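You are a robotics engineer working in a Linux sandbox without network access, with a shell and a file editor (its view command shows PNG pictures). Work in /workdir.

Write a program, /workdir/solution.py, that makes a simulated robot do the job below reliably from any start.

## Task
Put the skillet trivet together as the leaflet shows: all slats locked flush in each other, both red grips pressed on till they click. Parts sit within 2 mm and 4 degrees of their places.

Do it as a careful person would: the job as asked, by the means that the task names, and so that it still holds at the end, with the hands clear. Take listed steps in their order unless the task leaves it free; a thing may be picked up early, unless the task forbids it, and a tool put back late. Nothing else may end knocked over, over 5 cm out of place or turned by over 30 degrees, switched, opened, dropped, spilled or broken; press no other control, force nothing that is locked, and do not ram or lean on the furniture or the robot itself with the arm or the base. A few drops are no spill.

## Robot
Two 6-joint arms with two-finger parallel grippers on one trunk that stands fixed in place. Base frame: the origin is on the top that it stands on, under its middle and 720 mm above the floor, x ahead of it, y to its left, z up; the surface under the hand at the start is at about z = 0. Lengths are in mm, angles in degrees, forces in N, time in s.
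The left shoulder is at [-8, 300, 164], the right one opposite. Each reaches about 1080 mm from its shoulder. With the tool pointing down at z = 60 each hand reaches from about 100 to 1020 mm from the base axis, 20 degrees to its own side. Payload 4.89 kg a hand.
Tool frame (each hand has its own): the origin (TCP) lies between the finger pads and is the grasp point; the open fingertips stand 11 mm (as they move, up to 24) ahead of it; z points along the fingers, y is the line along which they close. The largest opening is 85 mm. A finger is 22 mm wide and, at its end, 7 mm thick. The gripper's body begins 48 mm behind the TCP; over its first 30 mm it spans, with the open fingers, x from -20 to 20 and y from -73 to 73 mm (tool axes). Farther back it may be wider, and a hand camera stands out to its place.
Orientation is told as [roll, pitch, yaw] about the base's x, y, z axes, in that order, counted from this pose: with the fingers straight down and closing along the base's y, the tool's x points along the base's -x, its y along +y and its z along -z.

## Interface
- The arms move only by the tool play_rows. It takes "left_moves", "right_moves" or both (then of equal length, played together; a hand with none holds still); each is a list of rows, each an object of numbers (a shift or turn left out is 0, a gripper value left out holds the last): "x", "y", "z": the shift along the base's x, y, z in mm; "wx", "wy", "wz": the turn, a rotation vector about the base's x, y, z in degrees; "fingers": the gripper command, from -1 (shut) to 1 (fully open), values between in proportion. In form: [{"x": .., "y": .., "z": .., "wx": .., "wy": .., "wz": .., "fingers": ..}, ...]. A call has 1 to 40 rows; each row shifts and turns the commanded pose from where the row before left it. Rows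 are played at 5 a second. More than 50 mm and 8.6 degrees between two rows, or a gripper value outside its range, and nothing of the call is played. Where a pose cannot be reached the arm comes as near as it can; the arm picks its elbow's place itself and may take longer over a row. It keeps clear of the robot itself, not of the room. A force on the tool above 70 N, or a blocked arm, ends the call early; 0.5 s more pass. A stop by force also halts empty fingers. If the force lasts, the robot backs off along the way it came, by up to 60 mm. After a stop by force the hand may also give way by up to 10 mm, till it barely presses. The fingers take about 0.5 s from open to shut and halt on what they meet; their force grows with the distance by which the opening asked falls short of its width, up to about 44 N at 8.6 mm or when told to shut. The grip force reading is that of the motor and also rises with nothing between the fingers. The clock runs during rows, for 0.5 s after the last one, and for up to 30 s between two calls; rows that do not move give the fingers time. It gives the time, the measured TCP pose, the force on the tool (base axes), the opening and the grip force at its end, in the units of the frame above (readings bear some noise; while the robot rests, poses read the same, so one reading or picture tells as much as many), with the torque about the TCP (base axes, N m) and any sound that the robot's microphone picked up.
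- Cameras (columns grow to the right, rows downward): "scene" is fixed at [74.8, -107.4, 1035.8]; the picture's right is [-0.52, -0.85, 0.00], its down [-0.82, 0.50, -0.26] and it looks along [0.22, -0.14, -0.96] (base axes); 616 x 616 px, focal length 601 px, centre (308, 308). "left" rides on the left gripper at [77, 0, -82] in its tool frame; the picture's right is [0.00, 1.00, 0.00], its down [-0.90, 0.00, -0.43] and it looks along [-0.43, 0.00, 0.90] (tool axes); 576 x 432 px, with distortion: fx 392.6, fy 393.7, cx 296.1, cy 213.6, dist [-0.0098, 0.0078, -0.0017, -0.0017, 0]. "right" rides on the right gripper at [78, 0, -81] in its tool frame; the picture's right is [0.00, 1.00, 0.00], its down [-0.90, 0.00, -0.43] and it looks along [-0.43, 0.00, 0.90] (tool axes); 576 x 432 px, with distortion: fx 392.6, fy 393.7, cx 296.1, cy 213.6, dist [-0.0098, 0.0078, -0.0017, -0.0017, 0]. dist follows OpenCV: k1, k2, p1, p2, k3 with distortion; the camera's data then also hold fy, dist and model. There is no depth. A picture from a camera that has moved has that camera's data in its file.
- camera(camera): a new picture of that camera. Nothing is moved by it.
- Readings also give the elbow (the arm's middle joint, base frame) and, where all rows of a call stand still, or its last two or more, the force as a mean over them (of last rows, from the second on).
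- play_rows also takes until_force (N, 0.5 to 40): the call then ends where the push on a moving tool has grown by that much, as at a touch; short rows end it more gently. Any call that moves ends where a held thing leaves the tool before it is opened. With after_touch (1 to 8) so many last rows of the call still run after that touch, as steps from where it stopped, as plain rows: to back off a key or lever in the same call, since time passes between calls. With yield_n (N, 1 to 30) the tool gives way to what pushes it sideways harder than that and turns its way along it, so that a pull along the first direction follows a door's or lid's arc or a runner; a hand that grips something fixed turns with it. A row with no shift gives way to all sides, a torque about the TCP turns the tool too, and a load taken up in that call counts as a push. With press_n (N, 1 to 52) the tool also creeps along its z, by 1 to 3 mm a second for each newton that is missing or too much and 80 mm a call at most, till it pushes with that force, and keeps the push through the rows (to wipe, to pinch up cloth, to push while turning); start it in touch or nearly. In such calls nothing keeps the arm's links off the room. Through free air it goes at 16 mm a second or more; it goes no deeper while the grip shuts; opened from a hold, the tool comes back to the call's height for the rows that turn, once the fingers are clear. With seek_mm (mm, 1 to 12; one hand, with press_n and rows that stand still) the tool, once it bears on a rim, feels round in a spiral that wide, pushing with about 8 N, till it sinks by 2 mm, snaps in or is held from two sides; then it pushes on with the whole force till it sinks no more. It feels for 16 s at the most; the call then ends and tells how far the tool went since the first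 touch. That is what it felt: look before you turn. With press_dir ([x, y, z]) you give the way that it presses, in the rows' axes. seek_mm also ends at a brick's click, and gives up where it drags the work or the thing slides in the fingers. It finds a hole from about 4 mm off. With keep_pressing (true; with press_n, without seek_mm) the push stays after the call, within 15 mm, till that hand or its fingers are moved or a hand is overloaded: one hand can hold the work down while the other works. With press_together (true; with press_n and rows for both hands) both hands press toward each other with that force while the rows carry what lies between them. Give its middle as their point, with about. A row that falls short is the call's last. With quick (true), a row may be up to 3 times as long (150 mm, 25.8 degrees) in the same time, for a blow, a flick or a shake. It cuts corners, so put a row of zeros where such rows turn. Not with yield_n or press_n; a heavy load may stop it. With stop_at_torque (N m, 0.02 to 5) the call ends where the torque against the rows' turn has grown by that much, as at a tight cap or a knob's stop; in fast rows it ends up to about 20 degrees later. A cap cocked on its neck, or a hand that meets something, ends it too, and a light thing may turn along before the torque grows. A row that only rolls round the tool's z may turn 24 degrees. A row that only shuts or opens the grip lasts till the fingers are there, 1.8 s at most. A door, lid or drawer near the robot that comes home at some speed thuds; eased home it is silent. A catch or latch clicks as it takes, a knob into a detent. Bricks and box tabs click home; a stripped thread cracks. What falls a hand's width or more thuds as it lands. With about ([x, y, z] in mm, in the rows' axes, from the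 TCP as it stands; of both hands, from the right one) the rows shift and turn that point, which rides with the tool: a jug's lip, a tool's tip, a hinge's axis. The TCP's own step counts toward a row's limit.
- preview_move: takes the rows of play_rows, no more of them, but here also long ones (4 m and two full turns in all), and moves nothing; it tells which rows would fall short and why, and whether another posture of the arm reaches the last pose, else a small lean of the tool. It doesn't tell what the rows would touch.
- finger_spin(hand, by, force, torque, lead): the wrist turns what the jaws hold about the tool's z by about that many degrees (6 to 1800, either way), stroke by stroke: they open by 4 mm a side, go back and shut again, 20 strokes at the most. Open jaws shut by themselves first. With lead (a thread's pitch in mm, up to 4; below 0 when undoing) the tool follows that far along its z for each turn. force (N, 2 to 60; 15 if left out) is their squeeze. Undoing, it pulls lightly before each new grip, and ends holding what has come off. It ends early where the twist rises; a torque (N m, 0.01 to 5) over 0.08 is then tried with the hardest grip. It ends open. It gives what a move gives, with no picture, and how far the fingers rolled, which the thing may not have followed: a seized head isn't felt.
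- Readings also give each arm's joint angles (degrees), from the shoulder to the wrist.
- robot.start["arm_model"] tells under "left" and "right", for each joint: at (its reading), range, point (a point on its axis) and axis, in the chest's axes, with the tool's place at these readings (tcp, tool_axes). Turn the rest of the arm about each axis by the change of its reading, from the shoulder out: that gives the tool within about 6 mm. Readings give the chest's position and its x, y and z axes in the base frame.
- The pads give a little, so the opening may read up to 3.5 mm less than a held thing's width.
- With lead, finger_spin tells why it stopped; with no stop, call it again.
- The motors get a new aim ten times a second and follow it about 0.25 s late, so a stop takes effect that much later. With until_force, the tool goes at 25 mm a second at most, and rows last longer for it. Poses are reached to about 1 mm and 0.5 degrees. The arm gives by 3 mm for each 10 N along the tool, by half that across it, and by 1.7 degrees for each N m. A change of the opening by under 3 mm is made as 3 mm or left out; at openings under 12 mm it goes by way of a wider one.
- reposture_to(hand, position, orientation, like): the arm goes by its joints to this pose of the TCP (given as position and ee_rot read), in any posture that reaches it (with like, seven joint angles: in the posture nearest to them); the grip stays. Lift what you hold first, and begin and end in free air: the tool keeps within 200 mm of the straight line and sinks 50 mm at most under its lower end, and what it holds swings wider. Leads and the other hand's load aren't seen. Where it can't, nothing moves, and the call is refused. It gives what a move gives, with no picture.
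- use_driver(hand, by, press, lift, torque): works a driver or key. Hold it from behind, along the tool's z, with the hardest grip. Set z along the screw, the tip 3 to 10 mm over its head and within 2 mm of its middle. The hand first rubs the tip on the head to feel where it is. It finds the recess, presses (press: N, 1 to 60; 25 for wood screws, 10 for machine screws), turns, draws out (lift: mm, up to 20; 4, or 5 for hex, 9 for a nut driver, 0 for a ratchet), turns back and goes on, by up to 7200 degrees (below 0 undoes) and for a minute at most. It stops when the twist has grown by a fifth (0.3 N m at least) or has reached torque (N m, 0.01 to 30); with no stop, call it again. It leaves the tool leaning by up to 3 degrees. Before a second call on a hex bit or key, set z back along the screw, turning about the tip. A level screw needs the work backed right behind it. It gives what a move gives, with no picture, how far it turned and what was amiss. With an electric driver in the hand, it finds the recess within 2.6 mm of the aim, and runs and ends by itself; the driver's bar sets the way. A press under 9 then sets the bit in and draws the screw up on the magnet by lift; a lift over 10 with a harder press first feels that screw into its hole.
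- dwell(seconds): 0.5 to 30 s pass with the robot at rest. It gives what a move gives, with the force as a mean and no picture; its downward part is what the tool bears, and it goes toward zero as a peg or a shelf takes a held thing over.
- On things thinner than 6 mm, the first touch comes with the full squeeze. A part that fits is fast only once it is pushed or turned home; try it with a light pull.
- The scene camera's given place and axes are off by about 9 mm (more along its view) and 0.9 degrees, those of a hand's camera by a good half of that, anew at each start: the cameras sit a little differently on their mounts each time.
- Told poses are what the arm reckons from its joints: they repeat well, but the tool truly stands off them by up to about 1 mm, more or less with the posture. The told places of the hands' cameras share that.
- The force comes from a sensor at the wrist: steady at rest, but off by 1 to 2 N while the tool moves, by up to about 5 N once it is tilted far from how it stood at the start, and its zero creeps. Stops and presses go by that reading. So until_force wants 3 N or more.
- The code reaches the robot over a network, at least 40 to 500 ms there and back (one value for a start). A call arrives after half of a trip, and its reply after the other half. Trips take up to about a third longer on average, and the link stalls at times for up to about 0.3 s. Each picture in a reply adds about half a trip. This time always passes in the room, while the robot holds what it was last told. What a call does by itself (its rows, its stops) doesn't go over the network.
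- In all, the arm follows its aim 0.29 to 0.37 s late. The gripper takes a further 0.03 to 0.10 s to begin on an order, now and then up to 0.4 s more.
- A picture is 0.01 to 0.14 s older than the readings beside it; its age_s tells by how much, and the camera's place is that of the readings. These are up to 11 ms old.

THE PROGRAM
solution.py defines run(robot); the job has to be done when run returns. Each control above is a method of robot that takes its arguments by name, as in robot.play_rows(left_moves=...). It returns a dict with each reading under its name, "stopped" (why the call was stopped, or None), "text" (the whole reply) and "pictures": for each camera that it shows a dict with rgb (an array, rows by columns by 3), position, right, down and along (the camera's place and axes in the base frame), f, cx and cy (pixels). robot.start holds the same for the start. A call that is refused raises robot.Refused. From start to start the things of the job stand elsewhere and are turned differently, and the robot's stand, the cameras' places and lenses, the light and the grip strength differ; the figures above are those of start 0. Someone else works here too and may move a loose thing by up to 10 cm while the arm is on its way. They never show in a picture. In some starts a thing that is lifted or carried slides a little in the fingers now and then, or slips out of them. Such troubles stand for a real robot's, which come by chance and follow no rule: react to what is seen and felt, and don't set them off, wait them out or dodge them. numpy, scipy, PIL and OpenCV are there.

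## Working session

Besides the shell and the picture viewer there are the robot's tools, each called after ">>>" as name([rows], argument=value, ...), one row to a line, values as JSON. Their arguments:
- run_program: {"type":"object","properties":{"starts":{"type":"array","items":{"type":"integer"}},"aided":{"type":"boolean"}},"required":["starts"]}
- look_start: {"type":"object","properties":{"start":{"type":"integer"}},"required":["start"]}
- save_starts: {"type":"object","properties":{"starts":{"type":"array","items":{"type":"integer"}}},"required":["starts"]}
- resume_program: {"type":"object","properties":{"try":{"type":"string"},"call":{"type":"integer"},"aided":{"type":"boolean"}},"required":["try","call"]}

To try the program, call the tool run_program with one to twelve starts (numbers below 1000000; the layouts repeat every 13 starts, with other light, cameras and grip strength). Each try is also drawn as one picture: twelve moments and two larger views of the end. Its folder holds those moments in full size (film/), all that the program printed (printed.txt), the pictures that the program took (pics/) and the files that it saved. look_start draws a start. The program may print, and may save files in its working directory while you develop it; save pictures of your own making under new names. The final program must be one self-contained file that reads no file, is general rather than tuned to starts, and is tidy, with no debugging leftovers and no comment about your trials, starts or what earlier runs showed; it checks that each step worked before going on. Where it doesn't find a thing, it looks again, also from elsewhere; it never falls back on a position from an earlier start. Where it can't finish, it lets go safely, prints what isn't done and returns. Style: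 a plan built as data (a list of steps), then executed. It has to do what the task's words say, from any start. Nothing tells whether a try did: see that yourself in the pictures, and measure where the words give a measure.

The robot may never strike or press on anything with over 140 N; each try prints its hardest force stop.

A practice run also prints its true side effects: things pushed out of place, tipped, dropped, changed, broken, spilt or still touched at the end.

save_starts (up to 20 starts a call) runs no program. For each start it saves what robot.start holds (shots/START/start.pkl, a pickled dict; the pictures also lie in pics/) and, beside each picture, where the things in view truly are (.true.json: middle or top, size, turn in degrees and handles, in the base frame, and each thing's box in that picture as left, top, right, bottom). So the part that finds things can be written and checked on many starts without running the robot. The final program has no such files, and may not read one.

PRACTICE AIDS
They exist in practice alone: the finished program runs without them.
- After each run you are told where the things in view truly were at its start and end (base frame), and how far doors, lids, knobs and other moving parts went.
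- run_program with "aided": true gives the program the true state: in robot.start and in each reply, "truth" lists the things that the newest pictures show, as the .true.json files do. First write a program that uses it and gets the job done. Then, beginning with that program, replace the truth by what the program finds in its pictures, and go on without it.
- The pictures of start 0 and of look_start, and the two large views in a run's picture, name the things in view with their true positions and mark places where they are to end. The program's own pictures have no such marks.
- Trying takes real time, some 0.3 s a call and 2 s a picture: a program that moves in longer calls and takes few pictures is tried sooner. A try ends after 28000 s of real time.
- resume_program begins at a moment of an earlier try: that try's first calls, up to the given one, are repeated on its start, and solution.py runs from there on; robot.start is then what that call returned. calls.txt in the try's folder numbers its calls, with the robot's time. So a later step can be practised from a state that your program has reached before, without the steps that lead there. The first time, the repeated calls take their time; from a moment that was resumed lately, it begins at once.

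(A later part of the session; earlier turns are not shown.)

>>> run_program(starts=[14,16,26,28,30,31,32,33,34,35,36,37], aided=true)

```text
start 14: the program ran to its end; ended at 1490 s after 952 calls; force stops 0; side effects: none; picture: runs/020_start14/film.png
truly, at the start (base frame, mm): trivet plate middle [302.0, -297.0, 10.0], turned -89.0 degrees; short pale slat middle [154.0, -27.0, 11.0], turned 86.0 degrees; short dark slat middle [313.0, -549.0, 11.0], turned -86.0 degrees; long pale slat middle [273.0, -583.0, 11.0], turned 91.0 degrees; long dark slat middle [197.0, -16.0, 11.0], turned -90.0 degrees; long pale slat middle [281.0, -6.0, 11.0], turned 122.0 degrees; long dark slat middle [236.0, -597.0, 11.0], turned -89.0 degrees; long pale slat middle [356.0, -612.0, 11.0], turned -90.0 degrees; long dark slat middle [369.0, -16.0, 11.0], turned -90.0 degrees; long pale slat middle [67.0, -167.0, 11.0], turned 61.0 degrees; long dark slat middle [391.0, -578.0, 11.0], turned -87.0 degrees; short pale slat middle [101.0, -629.0, 11.0], turned 157.0 degrees; short dark slat middle [440.0, 38.0, 11.0], turned -87.0 degrees; trivet grip middle [534.0, 27.0, 10.0], turned 50.0 degrees; trivet grip middle [490.0, -651.0, 10.0], turned 140.0 degrees; pillar middle [427.0, 170.0, 75.0], turned -90.0 degrees
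truly, at the end (base frame, mm): trivet plate middle [303.0, -297.0, 10.0], turned -89.0 degrees; short pale slat middle [388.0, -295.0, 19.0], turned -89.0 degrees; short dark slat middle [304.0, -382.0, 19.0], turned 1.0 degrees; long pale slat middle [354.0, -296.0, 19.0], turned 91.0 degrees; long dark slat middle [302.0, -280.0, 19.0], turned -179.0 degrees; long pale slat middle [252.0, -298.0, 19.0], turned -89.0 degrees; long dark slat middle [303.0, -348.0, 19.0], turned 1.0 degrees; long pale slat middle [286.0, -297.0, 19.0], turned -89.0 degrees; long dark slat middle [302.0, -246.0, 19.0], turned -179.0 degrees; long pale slat middle [320.0, -297.0, 19.0], turned 91.0 degrees; long dark slat middle [303.0, -314.0, 19.0], turned 1.0 degrees; short pale slat middle [218.0, -298.0, 19.0], turned 91.0 degrees; short dark slat middle [301.0, -212.0, 19.0], turned -179.0 degrees; trivet grip middle [300.0, -154.0, 18.0], turned 91.0 degrees; trivet grip middle [305.0, -440.0, 18.0], turned 90.0 degrees; pillar middle [427.0, 170.0, 75.0], turned -90.0 degrees
9 troubles; ['seat part 13, a red grip: the red grip slipped out of the left hand', 'The trivet is put together.'] 126 shots; real 2240 cpu 132

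start 16: the program ran to its end; ended at 940 s after 621 calls; force stops 0; side effects: none; picture: runs/020_start16/film.png
truly, at the start (base frame, mm): trivet plate middle [317.0, -310.0, 10.0], turned -90.0 degrees; short pale slat middle [110.0, -30.0, 11.0], turned -76.0 degrees; short dark slat middle [144.0, -550.0, 11.0], turned -107.0 degrees; long pale slat middle [283.0, -604.0, 11.0], turned -90.0 degrees; long dark slat middle [226.0, -19.0, 11.0], turned -93.0 degrees; long pale slat middle [326.0, -16.0, 11.0], turned -90.0 degrees; long dark slat middle [240.0, -604.0, 11.0], turned -90.0 degrees; long pale slat middle [488.0, -626.0, 11.0], turned -64.0 degrees; long dark slat middle [101.0, -228.0, 11.0], turned -97.0 degrees; long pale slat middle [460.0, 4.0, 11.0], turned -168.0 degrees; long dark slat middle [391.0, -595.0, 11.0], turned -98.0 degrees; short pale slat middle [90.0, -673.0, 11.0], turned 176.0 degrees; short dark slat middle [187.0, -1.0, 11.0], turned -87.0 degrees; trivet grip middle [432.0, -85.0, 10.0], turned -1.0 degrees; trivet grip middle [325.0, -583.0, 10.0], turned 164.0 degrees; pillar middle [427.0, 170.0, 75.0], turned -90.0 degrees
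truly, at the end (base frame, mm): trivet plate middle [317.0, -310.0, 10.0], turned -90.0 degrees; short pale slat middle [402.0, -310.0, 19.0], turned -90.0 degrees; short dark slat middle [317.0, -395.0, 19.0], turned 0.0 degrees; long pale slat middle [368.0, -310.0, 19.0], turned -90.0 degrees; long dark slat middle [317.0, -259.0, 19.0], turned -180.0 degrees; long pale slat middle [266.0, -310.0, 19.0], turned 90.0 degrees; long dark slat middle [317.0, -327.0, 19.0], turned 0.0 degrees; long pale slat middle [334.0, -310.0, 19.0], turned -90.0 degrees; long dark slat middle [317.0, -361.0, 19.0], turned -180.0 degrees; long pale slat middle [300.0, -310.0, 19.0], turned 90.0 degrees; long dark slat middle [317.0, -293.0, 19.0], turned 0.0 degrees; short pale slat middle [232.0, -310.0, 19.0], turned -90.0 degrees; short dark slat middle [317.0, -225.0, 19.0], turned -180.0 degrees; trivet grip middle [317.0, -453.0, 18.0], turned -89.0 degrees; trivet grip middle [317.0, -167.0, 18.0], turned -90.0 degrees; pillar middle [427.0, 170.0, 75.0], turned -90.0 degrees
1 troubles; ['seat part 12, a short dark slat: the short dark slat slipped out of the right hand', 'The trivet is put together.'] 70 shots; real 1543 cpu 65

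start 26: the program ran to its end; ended at 841 s after 587 calls; force stops 0; side effects: none; picture: runs/020_start26/film.png
truly, at the start (base frame, mm): trivet plate middle [311.0, -295.0, 10.0], turned 11.0 degrees; short pale slat middle [154.0, 16.0, 11.0], turned -87.0 degrees; short dark slat middle [326.0, -604.0, 11.0], turned -90.0 degrees; long pale slat middle [280.0, -599.0, 11.0], turned -84.0 degrees; long dark slat middle [78.0, -157.0, 11.0], turned -100.0 degrees; long pale slat middle [325.0, -3.0, 11.0], turned -89.0 degrees; long dark slat middle [221.0, -625.0, 11.0], turned -83.0 degrees; long pale slat middle [362.0, -584.0, 11.0], turned -86.0 degrees; long dark slat middle [363.0, 2.0, 11.0], turned -91.0 degrees; long pale slat middle [414.0, -13.0, 11.0], turned -84.0 degrees; long dark slat middle [400.0, -609.0, 11.0], turned -90.0 degrees; short pale slat middle [69.0, -560.0, 11.0], turned -3.0 degrees; short dark slat middle [243.0, -15.0, 11.0], turned -105.0 degrees; trivet grip middle [559.0, 16.0, 10.0], turned 114.0 degrees; trivet grip middle [510.0, -589.0, 10.0], turned 180.0 degrees; pillar middle [427.0, 170.0, 75.0], turned -90.0 degrees
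truly, at the end (base frame, mm): trivet plate middle [323.0, -287.0, 10.0], turned 17.0 degrees; short pale slat middle [348.0, -368.0, 19.0], turned -163.0 degrees; short dark slat middle [404.0, -262.0, 19.0], turned -73.0 degrees; long pale slat middle [318.0, -271.0, 19.0], turned 17.0 degrees; long dark slat middle [372.0, -272.0, 19.0], turned -73.0 degrees; long pale slat middle [338.0, -336.0, 19.0], turned -163.0 degrees; long dark slat middle [339.0, -282.0, 19.0], turned -73.0 degrees; long pale slat middle [308.0, -238.0, 19.0], turned -163.0 degrees; long dark slat middle [274.0, -302.0, 19.0], turned -73.0 degrees; long pale slat middle [328.0, -303.0, 19.0], turned -163.0 degrees; long dark slat middle [306.0, -292.0, 19.0], turned -73.0 degrees; short pale slat middle [297.0, -206.0, 19.0], turned 17.0 degrees; short dark slat middle [242.0, -312.0, 19.0], turned -73.0 degrees; trivet grip middle [186.0, -329.0, 18.0], turned -163.0 degrees; trivet grip middle [459.0, -244.0, 18.0], turned -163.0 degrees; pillar middle [427.0, 170.0, 75.0], turned -90.0 degrees
1 troubles; ["seat part 12, a short dark slat: the short dark slat isn't where it lay", 'The trivet is put together.'] 69 shots; real 1311 cpu 60

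start 28: the program ran to its end; ended at 844 s after 560 calls; force stops 0; side effects: none; picture: runs/020_start28/film.png
truly, at the start (base frame, mm): trivet plate middle [332.0, -107.0, 10.0], turned -93.0 degrees; short pale slat middle [230.0, 196.0, 11.0], turned -84.0 degrees; short dark slat middle [321.0, -450.0, 11.0], turned -89.0 degrees; long pale slat middle [274.0, -419.0, 11.0], turned -93.0 degrees; long dark slat middle [184.0, 183.0, 11.0], turned -87.0 degrees; long pale slat middle [90.0, 87.0, 11.0], turned -93.0 degrees; long dark slat middle [192.0, -432.0, 11.0], turned -81.0 degrees; long pale slat middle [369.0, -418.0, 11.0], turned -86.0 degrees; long dark slat middle [345.0, 182.0, 11.0], turned -73.0 degrees; long pale slat middle [412.0, 184.0, 11.0], turned -90.0 degrees; long dark slat middle [429.0, -394.0, 11.0], turned -84.0 degrees; short pale slat middle [58.0, -123.0, 11.0], turned -16.0 degrees; short dark slat middle [271.0, 202.0, 11.0], turned -86.0 degrees; trivet grip middle [512.0, 232.0, 10.0], turned 57.0 degrees; trivet grip middle [522.0, -419.0, 10.0], turned 59.0 degrees; leaflet middle [608.0, -103.0, 133.0], turned -95.0 degrees
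truly, at the end (base frame, mm): trivet plate middle [332.0, -107.0, 10.0], turned -93.0 degrees; short pale slat middle [417.0, -112.0, 19.0], turned -93.0 degrees; short dark slat middle [327.0, -192.0, 19.0], turned -3.0 degrees; long pale slat middle [315.0, -107.0, 19.0], turned -93.0 degrees; long dark slat middle [333.0, -91.0, 19.0], turned 177.0 degrees; long pale slat middle [281.0, -105.0, 19.0], turned -93.0 degrees; long dark slat middle [335.0, -57.0, 19.0], turned -3.0 degrees; long pale slat middle [383.0, -110.0, 19.0], turned -93.0 degrees; long dark slat middle [331.0, -124.0, 19.0], turned -3.0 degrees; long pale slat middle [349.0, -109.0, 19.0], turned -93.0 degrees; long dark slat middle [329.0, -158.0, 19.0], turned -3.0 degrees; short pale slat middle [247.0, -103.0, 19.0], turned 87.0 degrees; short dark slat middle [336.0, -23.0, 19.0], turned 177.0 degrees; trivet grip middle [324.0, -250.0, 18.0], turned 87.0 degrees; trivet grip middle [340.0, 36.0, 18.0], turned 87.0 degrees; leaflet middle [608.0, -103.0, 133.0], turned -95.0 degrees
0 troubles; ['The trivet is put together.'] 67 shots; real 1288 cpu 54

start 30: the program ran to its end; ended at 897 s after 579 calls; force stops 0; side effects: none; picture: runs/020_start30/film.png
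truly, at the start (base frame, mm): trivet plate middle [267.0, -60.0, 10.0], turned -90.0 degrees; short dark slat middle [272.0, -317.0, 11.0], turned -91.0 degrees; long pale slat middle [227.0, -343.0, 11.0], turned -85.0 degrees; long dark slat middle [29.0, 190.0, 11.0], turned 129.0 degrees; long pale slat middle [286.0, 271.0, 11.0], turned -87.0 degrees; long dark slat middle [190.0, -354.0, 11.0], turned -90.0 degrees; long pale slat middle [319.0, -358.0, 11.0], turned -93.0 degrees; long dark slat middle [319.0, 234.0, 11.0], turned -90.0 degrees; long pale slat middle [362.0, 234.0, 11.0], turned -90.0 degrees; long dark slat middle [363.0, -372.0, 11.0], turned -93.0 degrees; short pale slat middle [52.0, -170.0, 11.0], turned 28.0 degrees; trivet grip middle [493.0, 292.0, 10.0], turned 26.0 degrees; trivet grip middle [450.0, -322.0, 10.0], turned 156.0 degrees; leaflet middle [559.0, -6.0, 133.0], turned -90.0 degrees; pillar middle [377.0, 420.0, 75.0], turned -90.0 degrees
truly, at the end (base frame, mm): trivet plate middle [267.0, -60.0, 10.0], turned -90.0 degrees; short pale slat middle [352.0, -60.0, 19.0], turned -90.0 degrees; short dark slat middle [267.0, 25.0, 19.0], turned 0.0 degrees; long pale slat middle [318.0, -60.0, 19.0], turned -90.0 degrees; long dark slat middle [267.0, -77.0, 19.0], turned 180.0 degrees; long pale slat middle [284.0, -60.0, 19.0], turned -90.0 degrees; long dark slat middle [267.0, -111.0, 19.0], turned 0.0 degrees; long pale slat middle [216.0, -60.0, 19.0], turned -90.0 degrees; long dark slat middle [267.0, -9.0, 19.0], turned 180.0 degrees; long pale slat middle [250.0, -60.0, 19.0], turned 90.0 degrees; long dark slat middle [267.0, -43.0, 19.0], turned 0.0 degrees; short pale slat middle [182.0, -60.0,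 19.0], turned 90.0 degrees; short dark slat middle [266.0, -145.0, 19.0], turned 0.0 degrees; trivet grip middle [267.0, -203.0, 18.0], turned -90.0 degrees; trivet grip middle [267.0, 83.0, 18.0], turned -90.0 degrees; leaflet middle [559.0, -6.0, 133.0], turned -90.0 degrees
1 troubles; ["seat part 12, a short dark slat: the short dark slat isn't where it lay", 'The trivet is put together.'] 71 shots; real 1403 cpu 56

start 31: the program ran to its end; ended at 861 s after 562 calls; force stops 0; side effects: none; picture: runs/020_start31/film.png
truly, at the start (base frame, mm): trivet plate middle [346.0, -309.0, 10.0], turned -93.0 degrees; short pale slat middle [274.0, 30.0, 11.0], turned -100.0 degrees; short dark slat middle [103.0, -601.0, 11.0], turned -137.0 degrees; long pale slat middle [306.0, -614.0, 11.0], turned -87.0 degrees; long dark slat middle [192.0, 3.0, 11.0], turned -97.0 degrees; long pale slat middle [327.0, -22.0, 11.0], turned -86.0 degrees; long dark slat middle [234.0, -632.0, 11.0], turned -93.0 degrees; long pale slat middle [369.0, -604.0, 11.0], turned -90.0 degrees; long dark slat middle [377.0, 8.0, 11.0], turned -94.0 degrees; long pale slat middle [412.0, -16.0, 11.0], turned -90.0 degrees; long dark slat middle [512.0, -650.0, 11.0], turned -159.0 degrees; short pale slat middle [190.0, -583.0, 11.0], turned -93.0 degrees; short dark slat middle [33.0, -197.0, 11.0], turned 85.0 degrees; trivet grip middle [483.0, 75.0, 10.0], turned -15.0 degrees; trivet grip middle [435.0, -555.0, 10.0], turned 109.0 degrees; pillar middle [427.0, 170.0, 75.0], turned -90.0 degrees
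truly, at the end (base frame, mm): trivet plate middle [346.0, -309.0, 10.0], turned -93.0 degrees; short pale slat middle [431.0, -314.0, 19.0], turned -93.0 degrees; short dark slat middle [350.0, -224.0, 19.0], turned -3.0 degrees; long pale slat middle [329.0, -308.0, 19.0], turned -93.0 degrees; long dark slat middle [345.0, -326.0, 19.0], turned 177.0 degrees; long pale slat middle [363.0, -310.0, 19.0], turned -93.0 degrees; long dark slat middle [348.0, -258.0, 19.0], turned -3.0 degrees; long pale slat middle [295.0, -306.0, 19.0], turned -93.0 degrees; long dark slat middle [343.0, -360.0, 19.0], turned 177.0 degrees; long pale slat middle [397.0, -312.0, 19.0], turned -93.0 degrees; long dark slat middle [347.0, -292.0, 19.0], turned 177.0 degrees; short pale slat middle [261.0, -305.0, 19.0], turned 87.0 degrees; short dark slat middle [341.0, -394.0, 19.0], turned -3.0 degrees; trivet grip middle [354.0, -167.0, 18.0], turned 87.0 degrees; trivet grip middle [338.0, -452.0, 18.0], turned 87.0 degrees; pillar middle [427.0, 170.0, 75.0], turned -90.0 degrees
1 troubles; ['seat part 4, a long pale slat: the fingers met something beside the long pale slat', 'The trivet is put together.'] 64 shots; real 1325 cpu 51

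start 32: the program ran to its end; ended at 1312 s after 887 calls; force stops 0; side effects: none; picture: runs/020_start32/film.png
truly, at the start (base frame, mm): trivet plate middle [317.0, -310.0, 10.0], turned -90.0 degrees; short pale slat middle [96.0, -200.0, 11.0], turned 111.0 degrees; short dark slat middle [53.0, -571.0, 11.0], turned 32.0 degrees; long pale slat middle [250.0, -613.0, 11.0], turned -76.0 degrees; long dark slat middle [188.0, 92.0, 11.0], turned 179.0 degrees; long pale slat middle [324.0, -1.0, 11.0], turned -86.0 degrees; long dark slat middle [335.0, -635.0, 11.0], turned -88.0 degrees; long pale slat middle [387.0, -591.0, 11.0], turned -87.0 degrees; long dark slat middle [373.0, -15.0, 11.0], turned -89.0 degrees; long pale slat middle [412.0, -4.0, 11.0], turned -92.0 degrees; long dark slat middle [525.0, -589.0, 11.0], turned -170.0 degrees; short pale slat middle [162.0, -626.0, 11.0], turned -76.0 degrees; short dark slat middle [245.0, -32.0, 11.0], turned -106.0 degrees; trivet grip middle [486.0, -133.0, 10.0], turned -1.0 degrees; trivet grip middle [534.0, -515.0, 10.0], turned 129.0 degrees; pillar middle [427.0, 170.0, 75.0], turned -90.0 degrees
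truly, at the end (base frame, mm): trivet plate middle [317.0, -310.0, 10.0], turned -90.0 degrees; short pale slat middle [232.0, -310.0, 19.0], turned 90.0 degrees; short dark slat middle [317.0, -395.0, 19.0], turned -180.0 degrees; long pale slat middle [368.0, -309.0, 19.0], turned 90.0 degrees; long dark slat middle [317.0, -361.0, 19.0], turned 0.0 degrees; long pale slat middle [334.0, -310.0, 19.0], turned -90.0 degrees; long dark slat middle [317.0, -293.0, 19.0], turned 0.0 degrees; long pale slat middle [300.0, -310.0, 19.0], turned -90.0 degrees; long dark slat middle [317.0, -259.0, 19.0], turned -180.0 degrees; long pale slat middle [266.0, -310.0, 19.0], turned 90.0 degrees; long dark slat middle [317.0, -327.0, 19.0], turned -180.0 degrees; short pale slat middle [402.0, -310.0, 19.0], turned 90.0 degrees; short dark slat middle [317.0, -225.0, 19.0], turned -180.0 degrees; trivet grip middle [486.0, -133.0, 10.0], turned -1.0 degrees; trivet grip middle [317.0, -167.0, 18.0], turned -90.0 degrees; peg board middle [427.0, 230.0, 21.0], turned -90.0 degrees
9 troubles; ['seat part 14, a red grip: no arm can bring a red grip to its place', 'Not done: seat part 14, a red grip; look the trivet over'] 172 shots; real 2143 cpu 229

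start 33: the program ran to its end; ended at 852 s after 528 calls; force stops 0; side effects: none; picture: runs/020_start33/film.png
truly, at the start (base frame, mm): trivet plate middle [312.0, -115.0, 10.0], turned -91.0 degrees; short pale slat middle [230.0, 166.0, 11.0], turned 103.0 degrees; short dark slat middle [312.0, -444.0, 11.0], turned -89.0 degrees; long pale slat middle [256.0, -408.0, 11.0], turned 96.0 degrees; long dark slat middle [170.0, 204.0, 11.0], turned -90.0 degrees; long pale slat middle [318.0, 227.0, 11.0], turned -91.0 degrees; long dark slat middle [63.0, -156.0, 11.0], turned 92.0 degrees; long pale slat middle [371.0, -425.0, 11.0], turned -96.0 degrees; long dark slat middle [360.0, 191.0, 11.0], turned -91.0 degrees; long pale slat middle [412.0, 184.0, 11.0], turned -90.0 degrees; long dark slat middle [412.0, -404.0, 11.0], turned -90.0 degrees; short pale slat middle [209.0, -396.0, 11.0], turned -86.0 degrees; short dark slat middle [107.0, 14.0, 11.0], turned 96.0 degrees; trivet grip middle [455.0, 111.0, 10.0], turned 176.0 degrees; trivet grip middle [455.0, -428.0, 10.0], turned 176.0 degrees; leaflet middle [604.0, -94.0, 133.0], turned -95.0 degrees
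truly, at the end (base frame, mm): trivet plate middle [312.0, -115.0, 10.0], turned -91.0 degrees; short pale slat middle [397.0, -117.0, 19.0], turned 89.0 degrees; short dark slat middle [310.0, -200.0, 19.0], turned 179.0 degrees; long pale slat middle [261.0, -114.0, 19.0], turned 89.0 degrees; long dark slat middle [312.0, -98.0, 19.0], turned -1.0 degrees; long pale slat middle [295.0, -114.0, 19.0], turned 89.0 degrees; long dark slat middle [313.0, -64.0, 19.0], turned 179.0 degrees; long pale slat middle [363.0, -115.0, 19.0], turned -91.0 degrees; long dark slat middle [311.0, -132.0, 19.0], turned 179.0 degrees; long pale slat middle [329.0, -115.0, 19.0], turned -91.0 degrees; long dark slat middle [311.0, -166.0, 19.0], turned -1.0 degrees; short pale slat middle [227.0, -113.0, 19.0], turned -91.0 degrees; short dark slat middle [313.0, -29.0, 19.0], turned 179.0 degrees; trivet grip middle [309.0, -258.0, 18.0], turned 89.0 degrees; trivet grip middle [315.0, 28.0, 18.0], turned -91.0 degrees; leaflet middle [604.0, -94.0, 133.0], turned -95.0 degrees
1 troubles; ["seat part 6, a short pale slat: the fingers didn't get hold of the short pale slat", 'The trivet is put together.'] 65 shots; real 1436 cpu 86

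start 34: the program ran to its end; ended at 943 s after 570 calls; force stops 0; side effects: none; picture: runs/020_start34/film.png
truly, at the start (base frame, mm): trivet plate middle [287.0, -320.0, 10.0], turned -1.0 degrees; short pale slat middle [230.0, 0.0, 11.0], turned -97.0 degrees; short dark slat middle [317.0, -551.0, 11.0], turned -84.0 degrees; long pale slat middle [270.0, -611.0, 11.0], turned -91.0 degrees; long dark slat middle [185.0, -32.0, 11.0], turned -92.0 degrees; long pale slat middle [302.0, -46.0, 11.0], turned -106.0 degrees; long dark slat middle [240.0, -604.0, 11.0], turned -90.0 degrees; long pale slat middle [379.0, -611.0, 11.0], turned -81.0 degrees; long dark slat middle [381.0, -66.0, 11.0], turned -93.0 degrees; long pale slat middle [532.0, 12.0, 11.0], turned 8.0 degrees; long dark slat middle [552.0, -532.0, 11.0], turned -22.0 degrees; short pale slat middle [126.0, -587.0, 11.0], turned 162.0 degrees; short dark slat middle [96.0, 51.0, 11.0], turned -64.0 degrees; trivet grip middle [446.0, -73.0, 10.0], turned 6.0 degrees; trivet grip middle [551.0, -607.0, 10.0], turned -96.0 degrees; leaflet middle [600.0, -259.0, 133.0], turned -90.0 degrees
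truly, at the end (base frame, mm): trivet plate middle [296.0, -313.0, 10.0], turned 6.0 degrees; short pale slat middle [304.0, -398.0, 19.0], turned -174.0 degrees; short dark slat middle [381.0, -305.0, 19.0], turned -85.0 degrees; long pale slat middle [295.0, -296.0, 19.0], turned 6.0 degrees; long dark slat middle [280.0, -315.0, 19.0], turned -85.0 degrees; long pale slat middle [301.0, -364.0, 19.0], turned -174.0 degrees; long dark slat middle [313.0, -311.0, 19.0], turned -85.0 degrees; long pale slat middle [298.0, -330.0, 19.0], turned -174.0 degrees; long dark slat middle [246.0, -318.0, 19.0], turned -85.0 degrees; long pale slat middle [292.0, -262.0, 19.0], turned -174.0 degrees; long dark slat middle [347.0, -308.0, 19.0], turned -85.0 degrees; short pale slat middle [288.0, -229.0, 19.0], turned 6.0 degrees; short dark slat middle [212.0, -321.0, 19.0], turned 95.0 degrees; trivet grip middle [154.0, -327.0, 18.0], turned 5.0 degrees; trivet grip middle [439.0, -299.0, 18.0], turned 6.0 degrees; pillar middle [427.0, 170.0, 75.0], turned -90.0 degrees
0 troubles; ['The trivet is put together.'] 67 shots; real 1488 cpu 60

start 35: the program ran to its end; ended at 1748 s after 981 calls; force stops 0; side effects: none; picture: runs/020_start35/film.png
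truly, at the start (base frame, mm): trivet plate middle [271.0, -359.0, 10.0], turned -90.0 degrees; short pale slat middle [201.0, -66.0, 11.0], turned -91.0 degrees; short dark slat middle [-24.0, -608.0, 11.0], turned 60.0 degrees; long pale slat middle [225.0, -658.0, 11.0], turned -92.0 degrees; long dark slat middle [147.0, -69.0, 11.0], turned -90.0 degrees; long pale slat middle [12.0, -212.0, 11.0], turned 93.0 degrees; long dark slat middle [167.0, -641.0, 11.0], turned -87.0 degrees; long pale slat middle [324.0, -641.0, 11.0], turned -93.0 degrees; long dark slat middle [110.0, -88.0, 11.0], turned 89.0 degrees; long pale slat middle [403.0, -3.0, 11.0], turned -174.0 degrees; long dark slat middle [383.0, -658.0, 11.0], turned -93.0 degrees; short pale slat middle [274.0, -618.0, 11.0], turned -101.0 degrees; short dark slat middle [263.0, -15.0, 11.0], turned -80.0 degrees; trivet grip middle [329.0, -108.0, 10.0], turned 170.0 degrees; trivet grip middle [501.0, -607.0, 10.0], turned 32.0 degrees; leaflet middle [532.0, -320.0, 133.0], turned -91.0 degrees
truly, at the end (base frame, mm): trivet plate middle [271.0, -359.0, 10.0], turned -90.0 degrees; short pale slat middle [186.0, -358.0, 19.0], turned -90.0 degrees; short dark slat middle [271.0, -444.0, 19.0], turned 180.0 degrees; long pale slat middle [288.0, -359.0, 19.0], turned -90.0 degrees; long dark slat middle [271.0, -308.0, 19.0], turned 180.0 degrees; long pale slat middle [322.0, -359.0, 19.0], turned -90.0 degrees; long dark slat middle [271.0, -410.0, 19.0], turned 0.0 degrees; long pale slat middle [254.0, -359.0, 19.0], turned -90.0 degrees; long dark slat middle [271.0, -376.0, 19.0], turned 0.0 degrees; long pale slat middle [220.0, -359.0, 19.0], turned -90.0 degrees; long dark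 slat middle [271.0, -342.0, 19.0], turned 180.0 degrees; short pale slat middle [356.0, -360.0, 19.0], turned -90.0 degrees; short dark slat middle [272.0, -274.0, 19.0], turned 180.0 degrees; trivet grip middle [272.0, -216.0, 18.0], turned 90.0 degrees; trivet grip middle [270.0, -502.0, 18.0], turned 90.0 degrees; pillar middle [377.0, 120.0, 75.0], turned -90.0 degrees
8 troubles; ["seat part 4, a long pale slat: the fingers didn't get hold of the long pale slat", 'The trivet is put together.'] 118 shots; real 2503 cpu 156

start 36: the program ran to its end; ended at 1363 s after 878 calls; force stops 0; side effects: none; picture: runs/020_start36/film.png
truly, at the start (base frame, mm): trivet plate middle [342.0, -112.0, 10.0], turned -92.0 degrees; short pale slat middle [261.0, 206.0, 11.0], turned 56.0 degrees; short dark slat middle [344.0, -421.0, 11.0], turned -92.0 degrees; long pale slat middle [44.0, -207.0, 11.0], turned 50.0 degrees; long dark slat middle [57.0, 185.0, 11.0], turned -80.0 degrees; long pale slat middle [334.0, 229.0, 11.0], turned -92.0 degrees; long dark slat middle [259.0, -400.0, 11.0], turned -99.0 degrees; long pale slat middle [391.0, -413.0, 11.0], turned -97.0 degrees; long dark slat middle [369.0, 184.0, 11.0], turned -90.0 degrees; long pale slat middle [406.0, 204.0, 11.0], turned -87.0 degrees; long dark slat middle [528.0, -333.0, 11.0], turned 159.0 degrees; short pale slat middle [199.0, -445.0, 11.0], turned -90.0 degrees; short dark slat middle [540.0, 194.0, 11.0], turned 7.0 degrees; trivet grip middle [540.0, 277.0, 10.0], turned 21.0 degrees; trivet grip middle [546.0, -418.0, 10.0], turned 69.0 degrees; leaflet middle [603.0, -60.0, 133.0], turned -90.0 degrees
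truly, at the end (base frame, mm): trivet plate middle [342.0, -112.0, 10.0], turned -92.0 degrees; short pale slat middle [427.0, -114.0, 19.0], turned 88.0 degrees; short dark slat middle [339.0, -196.0, 19.0], turned -2.0 degrees; long pale slat middle [291.0, -110.0, 19.0], turned 88.0 degrees; long dark slat middle [344.0, -61.0, 19.0], turned 178.0 degrees; long pale slat middle [325.0, -111.0, 19.0], turned -92.0 degrees; long dark slat middle [342.0, -129.0, 19.0], turned -2.0 degrees; long pale slat middle [359.0, -112.0, 19.0], turned -92.0 degrees; long dark slat middle [341.0, -163.0, 19.0], turned 178.0 degrees; long pale slat middle [393.0, -113.0, 19.0], turned -92.0 degrees; long dark slat middle [343.0, -95.0, 19.0], turned 178.0 degrees; short pale slat middle [257.0, -109.0, 19.0], turned -92.0 degrees; short dark slat middle [345.0, -26.0, 19.0], turned -2.0 degrees; trivet grip middle [338.0, -255.0, 18.0], turned -92.0 degrees; trivet grip middle [347.0, 31.0, 18.0], turned 88.0 degrees; leaflet middle [603.0, -60.0, 133.0], turned -90.0 degrees
1 troubles; ['seat part 10, a long dark slat: no long dark slat is to be seen', 'The trivet is put together.'] 138 shots; real 2124 cpu 194

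start 37: the program ran to its end; ended at 1011 s after 595 calls; force stops 0; side effects: none; picture: runs/020_start37/film.png
truly, at the start (base frame, mm): trivet plate middle [333.0, -120.0, 10.0], turned -88.0 degrees; short pale slat middle [139.0, 194.0, 11.0], turned -54.0 degrees; short dark slat middle [517.0, -431.0, 11.0], turned -97.0 degrees; long pale slat middle [337.0, -405.0, 11.0], turned 88.0 degrees; long dark slat middle [229.0, 171.0, 11.0], turned -86.0 degrees; long pale slat middle [325.0, 172.0, 11.0], turned -95.0 degrees; long dark slat middle [266.0, -420.0, 11.0], turned -100.0 degrees; long pale slat middle [370.0, -424.0, 11.0], turned -90.0 degrees; long dark slat middle [372.0, 217.0, 11.0], turned -89.0 degrees; long pale slat middle [411.0, 193.0, 11.0], turned -87.0 degrees; long dark slat middle [440.0, -423.0, 11.0], turned -86.0 degrees; short dark slat middle [272.0, 218.0, 11.0], turned -89.0 degrees; trivet grip middle [450.0, 138.0, 10.0], turned -2.0 degrees; leaflet middle [585.0, -87.0, 133.0], turned -90.0 degrees; pillar middle [427.0, 370.0, 75.0], turned -90.0 degrees; peg board middle [427.0, 430.0, 21.0], turned -90.0 degrees
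truly, at the end (base frame, mm): trivet plate middle [333.0, -120.0, 10.0], turned -88.0 degrees; short pale slat middle [248.0, -123.0, 19.0], turned 92.0 degrees; short dark slat middle [337.0, -205.0, 19.0], turned -178.0 degrees; long pale slat middle [384.0, -118.0, 19.0], turned 92.0 degrees; long dark slat middle [331.0, -69.0, 19.0], turned -178.0 degrees; long pale slat middle [316.0, -120.0, 19.0], turned -88.0 degrees; long dark slat middle [335.0, -171.0, 19.0], turned 2.0 degrees; long pale slat middle [351.0, -119.0, 19.0], turned -88.0 degrees; long dark slat middle [333.0, -103.0, 19.0], turned 2.0 degrees; long pale slat middle [282.0, -122.0, 19.0], turned -88.0 degrees; long dark slat middle [334.0, -137.0, 19.0], turned 2.0 degrees; short pale slat middle [418.0, -116.0, 19.0], turned -88.0 degrees; short dark slat middle [330.0, -35.0, 19.0], turned -178.0 degrees; trivet grip middle [328.0, 23.0, 18.0], turned -88.0 degrees; trivet grip middle [339.0, -262.0, 18.0], turned -88.0 degrees; leaflet middle [585.0, -87.0, 133.0], turned -90.0 degrees
0 troubles; ['The trivet is put together.'] 77 shots; real 1548 cpu 63
```

```bash
cd /workdir && cp -r dev/src /tmp/src_v020 && for s in 14 32 35 36; do echo "== $s"; cat runs/020_start$s/printed.txt | cut -c1-200; done; cat dev/lg.sh; W=190 dev/lg.sh 020_start32 0 9999 | grep -n "STEP\|PRINT" | cut -c1-150 | tail -30
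```

```text
== 14
9 troubles; ['seat part 13, a red grip: the red grip slipped out of the left hand', 'The trivet is put together.'] 126 shots; real 2240 cpu 132
== 32
9 troubles; ['seat part 14, a red grip: no arm can bring a red grip to its place', 'Not done: seat part 14, a red grip; look the trivet over'] 172 shots; real 2143 cpu 229
== 35
8 troubles; ["seat part 4, a long pale slat: the fingers didn't get hold of the long pale slat", 'The trivet is put together.'] 118 shots; real 2503 cpu 156
== 36
1 troubles; ['seat part 10, a long dark slat: no long dark slat is to be seen', 'The trivet is put together.'] 138 shots; real 2124 cpu 194
#!/bin/bash
# lg.sh run from to : log lines of calls from..to
awk -F'[][|]' -v a=$2 -v b=$3 '$2>=a && $2<=b' /workdir/runs/$1*/log.txt | sed 's/: the force on the tool changed by as much as was asked.*/ TOUCH/; s/known \[.*//; s/\.0\([],]\)/\1/g; s/, /,/g; s/{.until_force.: \([0-9]*\)}/uf\1/' | cut -c1-${W:-150}
16:[13|16] STEP look at the room on the right
21:[18|24] STEP calibrate the left camera
38:[34|50] STEP calibrate the right camera
56:[51|77] STEP look behind the plate
59:[54|84] STEP find the parts
141:[80|140] STEP seat part 1,a long pale slat
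184:[116|200] STEP seat part 2,a long pale slat
227:[153|255] STEP seat part 3,a long pale slat
261:[181|299] STEP seat part 4,a long pale slat
293:[207|342] STEP seat part 5,a short pale slat
332:[239|395] STEP seat part 6,a short pale slat
371:[272|451] STEP seat part 7,a long dark slat
409:[304|506] STEP seat part 8,a long dark slat
450:[339|564] STEP seat part 9,a long dark slat
493:[377|623] STEP seat part 10,a long dark slat
533:[411|682] STEP seat part 11,a short dark slat
571:[443|732] STEP seat part 12,a short dark slat
634:[492|807] STEP seat part 13,a red grip
668:[522|855] STEP seat part 14,a red grip
741:[558|902] PRINT seat part 14,a red grip: no arm can bring a red grip to its place
824:[603|959] PRINT seat part 14,a red grip: no arm can bring a red grip to its place
902:[643|1009] PRINT seat part 14,a red grip: no arm can bring a red grip to its place
980:[683|1058] PRINT seat part 14,a red grip: no arm can bring a red grip to its place
1058:[723|1107] PRINT seat part 14,a red grip: no arm can bring a red grip to its place
1136:[763|1156] PRINT seat part 14,a red grip: no arm can bring a red grip to its place
1214:[803|1205] PRINT seat part 14,a red grip: no arm can bring a red grip to its place
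1292:[843|1258] PRINT seat part 14,a red grip: no arm can bring a red grip to its place
1370:[883|1307] PRINT seat part 14,a red grip: no arm can bring a red grip to its place
1371:[883|1307] STEP let go and take the hands away
1377:[887|1312] PRINT Not done: seat part 14,a red grip; look the trivet over
```

View /workdir/runs/020_start32/film.png

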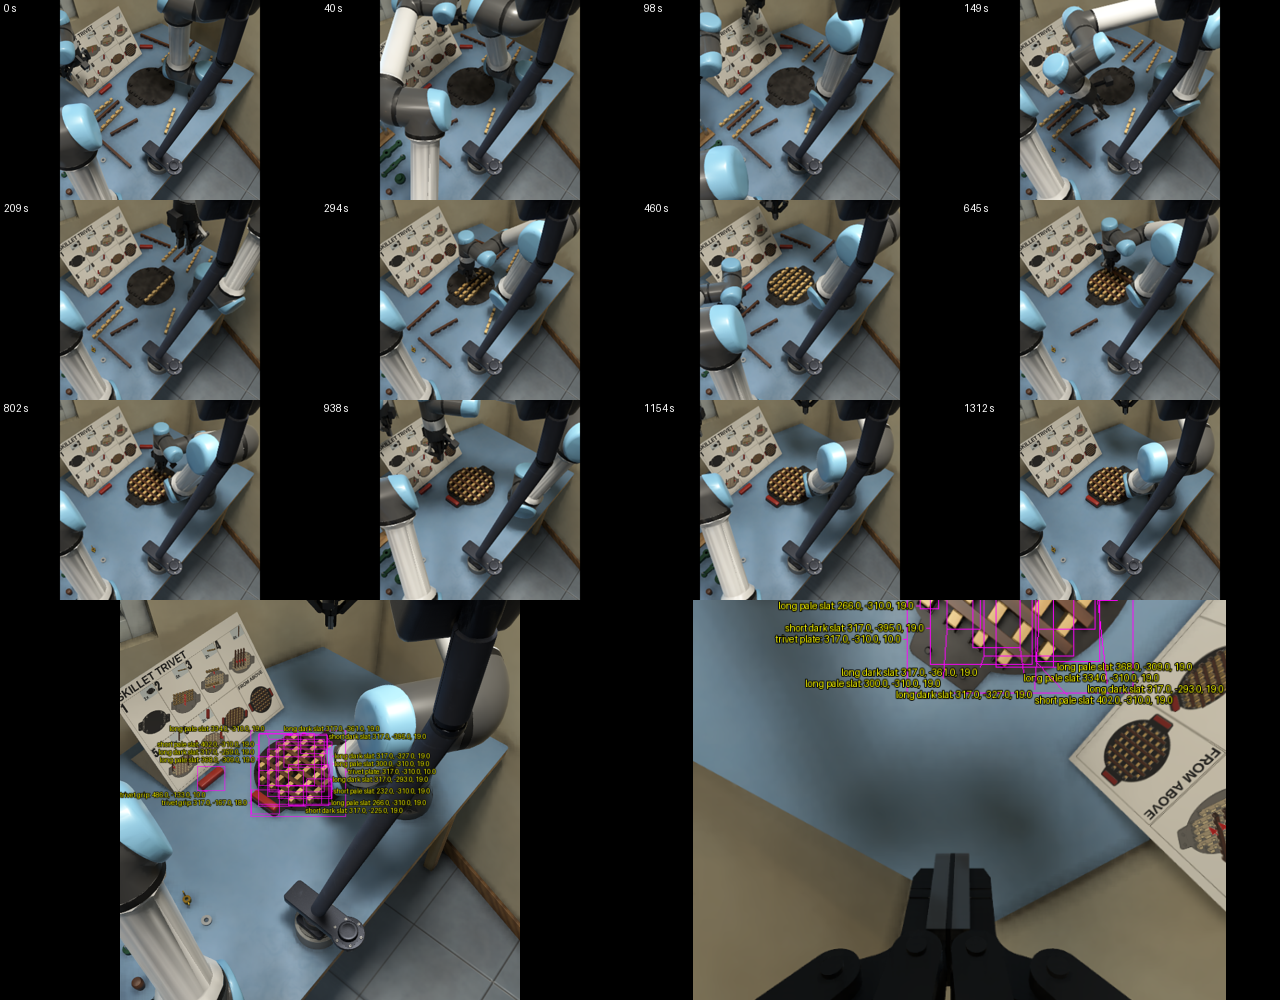

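```bash
cd /workdir && W=200 dev/lg.sh 020_start32 522 560 | grep -v "^$" | cut -c1-200 | head -80; cat dev/off.py
```

```text
[522|855]   r 3  [316.7,-166.4,82.2] [0,-0.1,-0.2] F [0.2,-0.4,0] gap 0.0  
[522|855] PRESS right True
[522|855] STEP seat part 14,a red grip
[522|855] NO PICK 0
[522|855] STAGING rg(486.2,-133,10.0)@89.2 [] 0.2s
[522|855] NO PICK 0
[524|859]   l 10  [592.6,-185.3,339.5] [0.1,12,-176.9] F [-0.5,-0.6,-0.9] gap 0.0  
[525|859] SHOT 64 left [592.6,-185.3,339.5,0.1,12,-176.9]
[525|859]    plate 0.14 0.97 p(317,-309.2,4.0)@-90.0 err[-0,0.8,-0] 
[525|859]    parts 1 of 1 hints 8 0.2s
[527|863]   l 4  [566.5,-245.3,340.1] [0,11.9,164] F [-1,-0.4,-1.1] gap 0.0  
[528|863] SHOT 65 left [566.5,-245.3,340.1,0,11.9,164]
[528|863]    plate 0.29 1.00 p(316.9,-309.2,4.0)@-90.0 err[-0.1,0.8,-0] 
[528|863]    parts 1 of 1 hints 6 0.2s
[528|863] NO PICK 0
[528|863] STAGING rg(486.2,-133,10.0)@89.2 [] 0.2s
[528|863] NO PICK 0
[528|863] NO PICK 0
[528|863] CLEAR_AWAY False 0.2s
[530|869]   l 8  [564.7,-136.1,340.2] [-0.3,11.9,-143.6] F [-0.6,-0.9,-0.5] gap 0.0  
[531|869] SHOT 66 left [564.7,-136.1,340.2,-0.3,11.9,-143.6]
[531|869]    plate None 
[531|869]    parts 1 of 1 hints 5 0.1s
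[533|873]   l 7  [614.4,-161.3,340.7] [0.2,12,168.9] F [-1,-0.7,-1.4] gap 0.0  
[534|873] SHOT 67 left [614.4,-161.3,340.7,0.2,12,168.9]
[534|873]    plate 0.29 1.00 p(316.8,-309.3,4.0)@-90.0 err[-0.2,0.7,-0] 
[534|873]    parts 0 of 1 hints 12 0.2s
[534|873] NO PICK 0
[534|873] STAGING rg(486.2,-132.9,10.0)@89.2 [] 0.2s
[534|873] NO PICK 0
[536|876]   l 4  [558,-215.1,340] [0,23.9,160.8] F [-1.1,-0.4,-1.1] gap 0.0  
[537|876] SHOT 68 left [558,-215.1,340,0,23.9,160.8]
[537|876]    plate 0.23 1.00 p(316.8,-309.3,4.0)@-90.0 err[-0.2,0.7,-0] 
[537|876]    parts 1 of 1 hints 3 0.1s
[539|880]   l 4  [524.9,-249.9,339.7] [-0.1,24.1,178.1] F [-0.8,-1.3,-1] gap 0.0  
[540|880] SHOT 69 left [524.9,-249.9,339.7,-0.1,24.1,178.1]
[540|880]    plate 0.09 1.00 p(316.9,-309.4,4.0)@-90.0 err[-0.1,0.6,-0] 
[540|880]    parts 1 of 1 hints 3 0.1s
[540|880] NO PICK 0
[540|880] STAGING rg(486.2,-132.9,10.0)@89.2 [] 0.1s
[540|880] NO PICK 0
[540|880] NO PICK 0
[540|880] CLEAR_AWAY False 0.1s
[542|883]   l 3  [560.2,-257.4,339.9] [-0.1,24.1,-170.4] F [-1.8,-0.7,-1.1] gap 0.0  
[543|883] SHOT 70 left [560.2,-257.4,339.9,-0.1,24.1,-170.4]
[543|883]    plate None 
[543|883]    parts 1 of 1 hints 3 0.1s
[545|887]   l 6  [642.1,-133.5,340.2] [0.3,0,-160.4] F [-0.7,-1.5,-1.1] gap 0.0  
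[546|887] SHOT 71 left [642.1,-133.5,340.2,0.3,0,-160.4]
[546|887]    plate 0.11 0.99 p(317,-309.5,4.0)@-90.0 err[-0,0.5,-0] 
[546|887]    parts 1 of 1 hints 3 0.1s
[546|887] NO PICK 0
[546|887] STAGING rg(486.2,-132.9,10.0)@89.2 [] 0.2s
[546|887] NO PICK 0
[548|891]   l 5  [580,-239.7,340.1] [-0.1,24.2,-158] F [-0.6,-0.4,-1.4] gap 0.0  
[549|891] SHOT 72 left [580,-239.7,340.1,-0.1,24.2,-158]
[549|891]    plate None 
[549|891]    parts 1 of 1 hints 3 0.1s
[551|895]   l 5  [587.9,-74.6,339.5] [0,11.8,-152.1] F [-0.9,-1,-1.1] gap 0.0  
[552|895] SHOT 73 left [587.9,-74.6,339.5,-0,11.8,-152.1]
[552|895]    plate None 
[552|895]    parts 0 of 1 hints 8 0.1s
[552|895] NO PICK 0
[552|895] STAGING rg(486.2,-132.9,10.0)@89.2 [] 0.2s
[552|895] NO PICK 0
[552|895] NO PICK 0
[552|895] CLEAR_AWAY False 0.2s
[554|899]   l 5  [567.5,-169.6,340.6] [-0.2,12.2,-178.5] F [-0.5,-0.7,-0.5] gap 0.0  
[555|899] SHOT 74 left [567.5,-169.6,340.6,-0.2,12.2,-178.5]
[555|899]    plate 0.22 1.00 p(317,-309.5,4.0)@-90.0 err[-0,0.5,-0] 
[555|899]    parts 1 of 1 hints 5 0.1s
[557|902]   l 4  [569.9,-231.9,339.8] [0,11.8,165.5] F [-0.7,-0.8,-1.3] gap 0.0  
[558|902] SHOT 75 left [569.9,-231.9,339.8,0,11.8,165.5]
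[558|902]    plate 0.29 1.00 p(317,-309.5,4.0)@-90.0 err[-0,0.5,-0] 
[558|902]    parts 1 of 1 hints 7 0.3s
[558|902] PRINT seat part 14,a red grip: no arm can bring a red grip to its place
[559|904]   r 2  [316.8,-166.5,109.4] [0,-0.1,-0.2] F [-0.1,-0.2,0.1] gap 0.0  
# offline helpers: exec this
import sys,glob,pickle,time,json
for _f in sorted(glob.glob('/workdir/dev/src/*.py')): exec(compile(open(_f).read(),_f,'exec'))
np.set_printoptions(precision=2,suppress=True,linewidth=170)
SH={'left':np.array([60,420,164.]),'right':np.array([60,-420,164.])}
def tool_of(last,h): return shift(*last[h+'_position'])@turn('xyz',last[h+'_ee_rot'])@FINGERS_DOWN
def shot(run,n):
    d=pickle.load(open(glob.glob((run if run[0]=='/' else f'/workdir/runs/{run}*')+f'/shot{n:03d}.pkl')[0],'rb')); d['picture']['rgb']=cv2.imdecode(d['picture']['rgb'],-1)
    s=Shot.__new__(Shot); s.__dict__.update(d)
    s.things=[Thing(KN[k],p,r,[SLOTS[i] for i in f]) for k,p,r,f in d['things']]
    s.load=d['load'] and Thing(KN[d['load'][0]],d['load'][1],d['load'][2]); return s
def sview(s,corr=None,margin=6):
    v=View(s,s.correction if corr is None else corr,margin); v.develop(s.tint); return v
def mkview(pic,h,last,delta=np.zeros(6),tint=None,margin=5):
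    rd=dict(last); arms=[Arm.__new__(Arm) for _ in range(2)]
    for a,k in zip(arms,(h,'left' if h=='right' else 'right')): a.hand=k; a.readings=rd; a.shoulder=SH[k]; a.load=None
    arms[0].mount=inverse(arms[0].tool)@camera_pose(pic)
    v=View(Shot(*arms,pic),delta,margin); v.develop(tint); return v
def heightmap(height,outline,things=()):
    im=cv2.applyColorMap((height/270*255).astype('u1'),cv2.COLORMAP_JET); im=cv2.resize(im,None,fx=3,fy=3,interpolation=cv2.INTER_NEAREST)
    px=lambda p:(((p[:,:2]-ROOM_LOW[:2])/CELL+.5)*3)[:,::-1].round().astype('i4')
    cv2.polylines(im,[px(outline)],True,(255,255,255))
    for t in things: cv2.polylines(im,[cv2.convexHull(px(t.corners()))],True,(0,255,0) if t.kind.colour=='pale' else (255,255,0))
    return np.ascontiguousarray(im[::-1,::-1])
KN={k.name:k for k in PART_KINDS}; KN['plate']=PLATE; KN['trivet grip']=GRIP; KN['trivet plate']=PLATE
def tthing(t):
    k=KN[t['name']]; c=t['centre']
    return Thing(k,level_pose(c[0],c[1],4 if k==PLATE else c[2],t['yaw']+(90 if k==GRIP else 0)))
def tthings(T): return [tthing(t) for t in T if t['name'] in KN]
def draw(v,things=(),sc=1,mask=True,gamma=.7,col=(0,255,0)):
    im=((v.rgb[...,::-1]/255.)**gamma*255).astype('u1'); im=cv2.resize(im,None,fx=sc,fy=sc,interpolation=cv2.INTER_CUBIC)
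    if mask:
        cs,_=cv2.findContours((v.clear<.5).astype('u1'),cv2.RETR_LIST,cv2.CHAIN_APPROX_NONE); cv2.drawContours(im,[(c*sc).astype('i4') for c in cs],-1,(255,0,255))
    for t in things:
        p=Probe(v,t,[]); 
        if not len(p.pixels): continue
        o,f=p.residuals(1.5)
        for q,ok in zip((p.pixels+.5)*sc-.5,f&(abs(o)<1.2+.4*p.scale+1.5*p.slack)): cv2.circle(im,(int(round(q[0])),int(round(q[1]))),0 if sc==1 else 1,col if ok else (0,0,255),-1)
    return im
def mont(ims,cols,out='/tmp/a.png'):
    ims=list(ims)
    while len(ims)%cols: ims.append(np.zeros_like(ims[0]))
    cv2.imwrite(out,np.vstack([np.hstack(ims[i:i+cols]) for i in range(0,len(ims),cols)]))
def oldlog(run):
    for e in pickle.load(open(f'/workdir/runs/{run}/log.pkl','rb')):
        if e[1]!='scene': yield e[0],e[1],e[2]['pictures'][e[1]],e[3],e[2].get('truth',[])
exec(open('/workdir/dev/layouts.py').read())
def allpics():
    for i in range(13):
        s=pickle.load(open(f'/workdir/shots/{i}/start.pkl','rb'))
        for h in('left','right'): yield f's{i}{h[0]}',h,s['pictures'][h],s,tthings(layout(i))
    for r in (0,2,3,5,9,11):
        for k,(n,h,pic,last,T) in enumerate(oldlog(f'007_start{r}')): yield f'r{r}.{k}{h[0]}',h,pic,last,tthings(T)

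def loadjob(path):
    S=pickle.load(open(glob.glob(path)[0],'rb'))
    class R: start=S['readings']
    j=Job(R); room=j.scene.room; room.height=S['height']; room.widen(S['outline']); room.measure()
    for a,m in zip(j.arms,S['mounts']): a.mount=m
    for k,p,r,f in S['things']:
        if k=='plate': j.plate.pose=p; j.plate.filled[:]=[SLOTS[i] for i in f]; j.scene.tracker.put(j.plate)
        else: j.scene.add(Thing(KN[k],p,r))
    return j
def terms(planner,*a,**k):
    return planner.margins(*a,**k)
    src=open('/workdir/dev/src/76_planner.py').read(); src=textwrap.dedent(src[src.index('    def clearance'):src.index('    @staticmethod\n    def apart')]).replace('np.min([','np.array([').replace('], axis=0)','])')
    g=dict(globals()); exec(src,g); return g['clearance'](planner,*a,**k).T
TERMS='slack floor trunk cam-forearm foot otherfoot wrist-trunk othercol otherbase2 head headwrist wall wall2'.split()
def tr(run,ns,name):
    for n in ns:
        s=shot(run,n); print(n,[(t['centre'],t['yaw'],t['tilt'],t['foot_top_z']) for t in s.truth or [] if name in t['name'] or 'plate' in t['name']])
```

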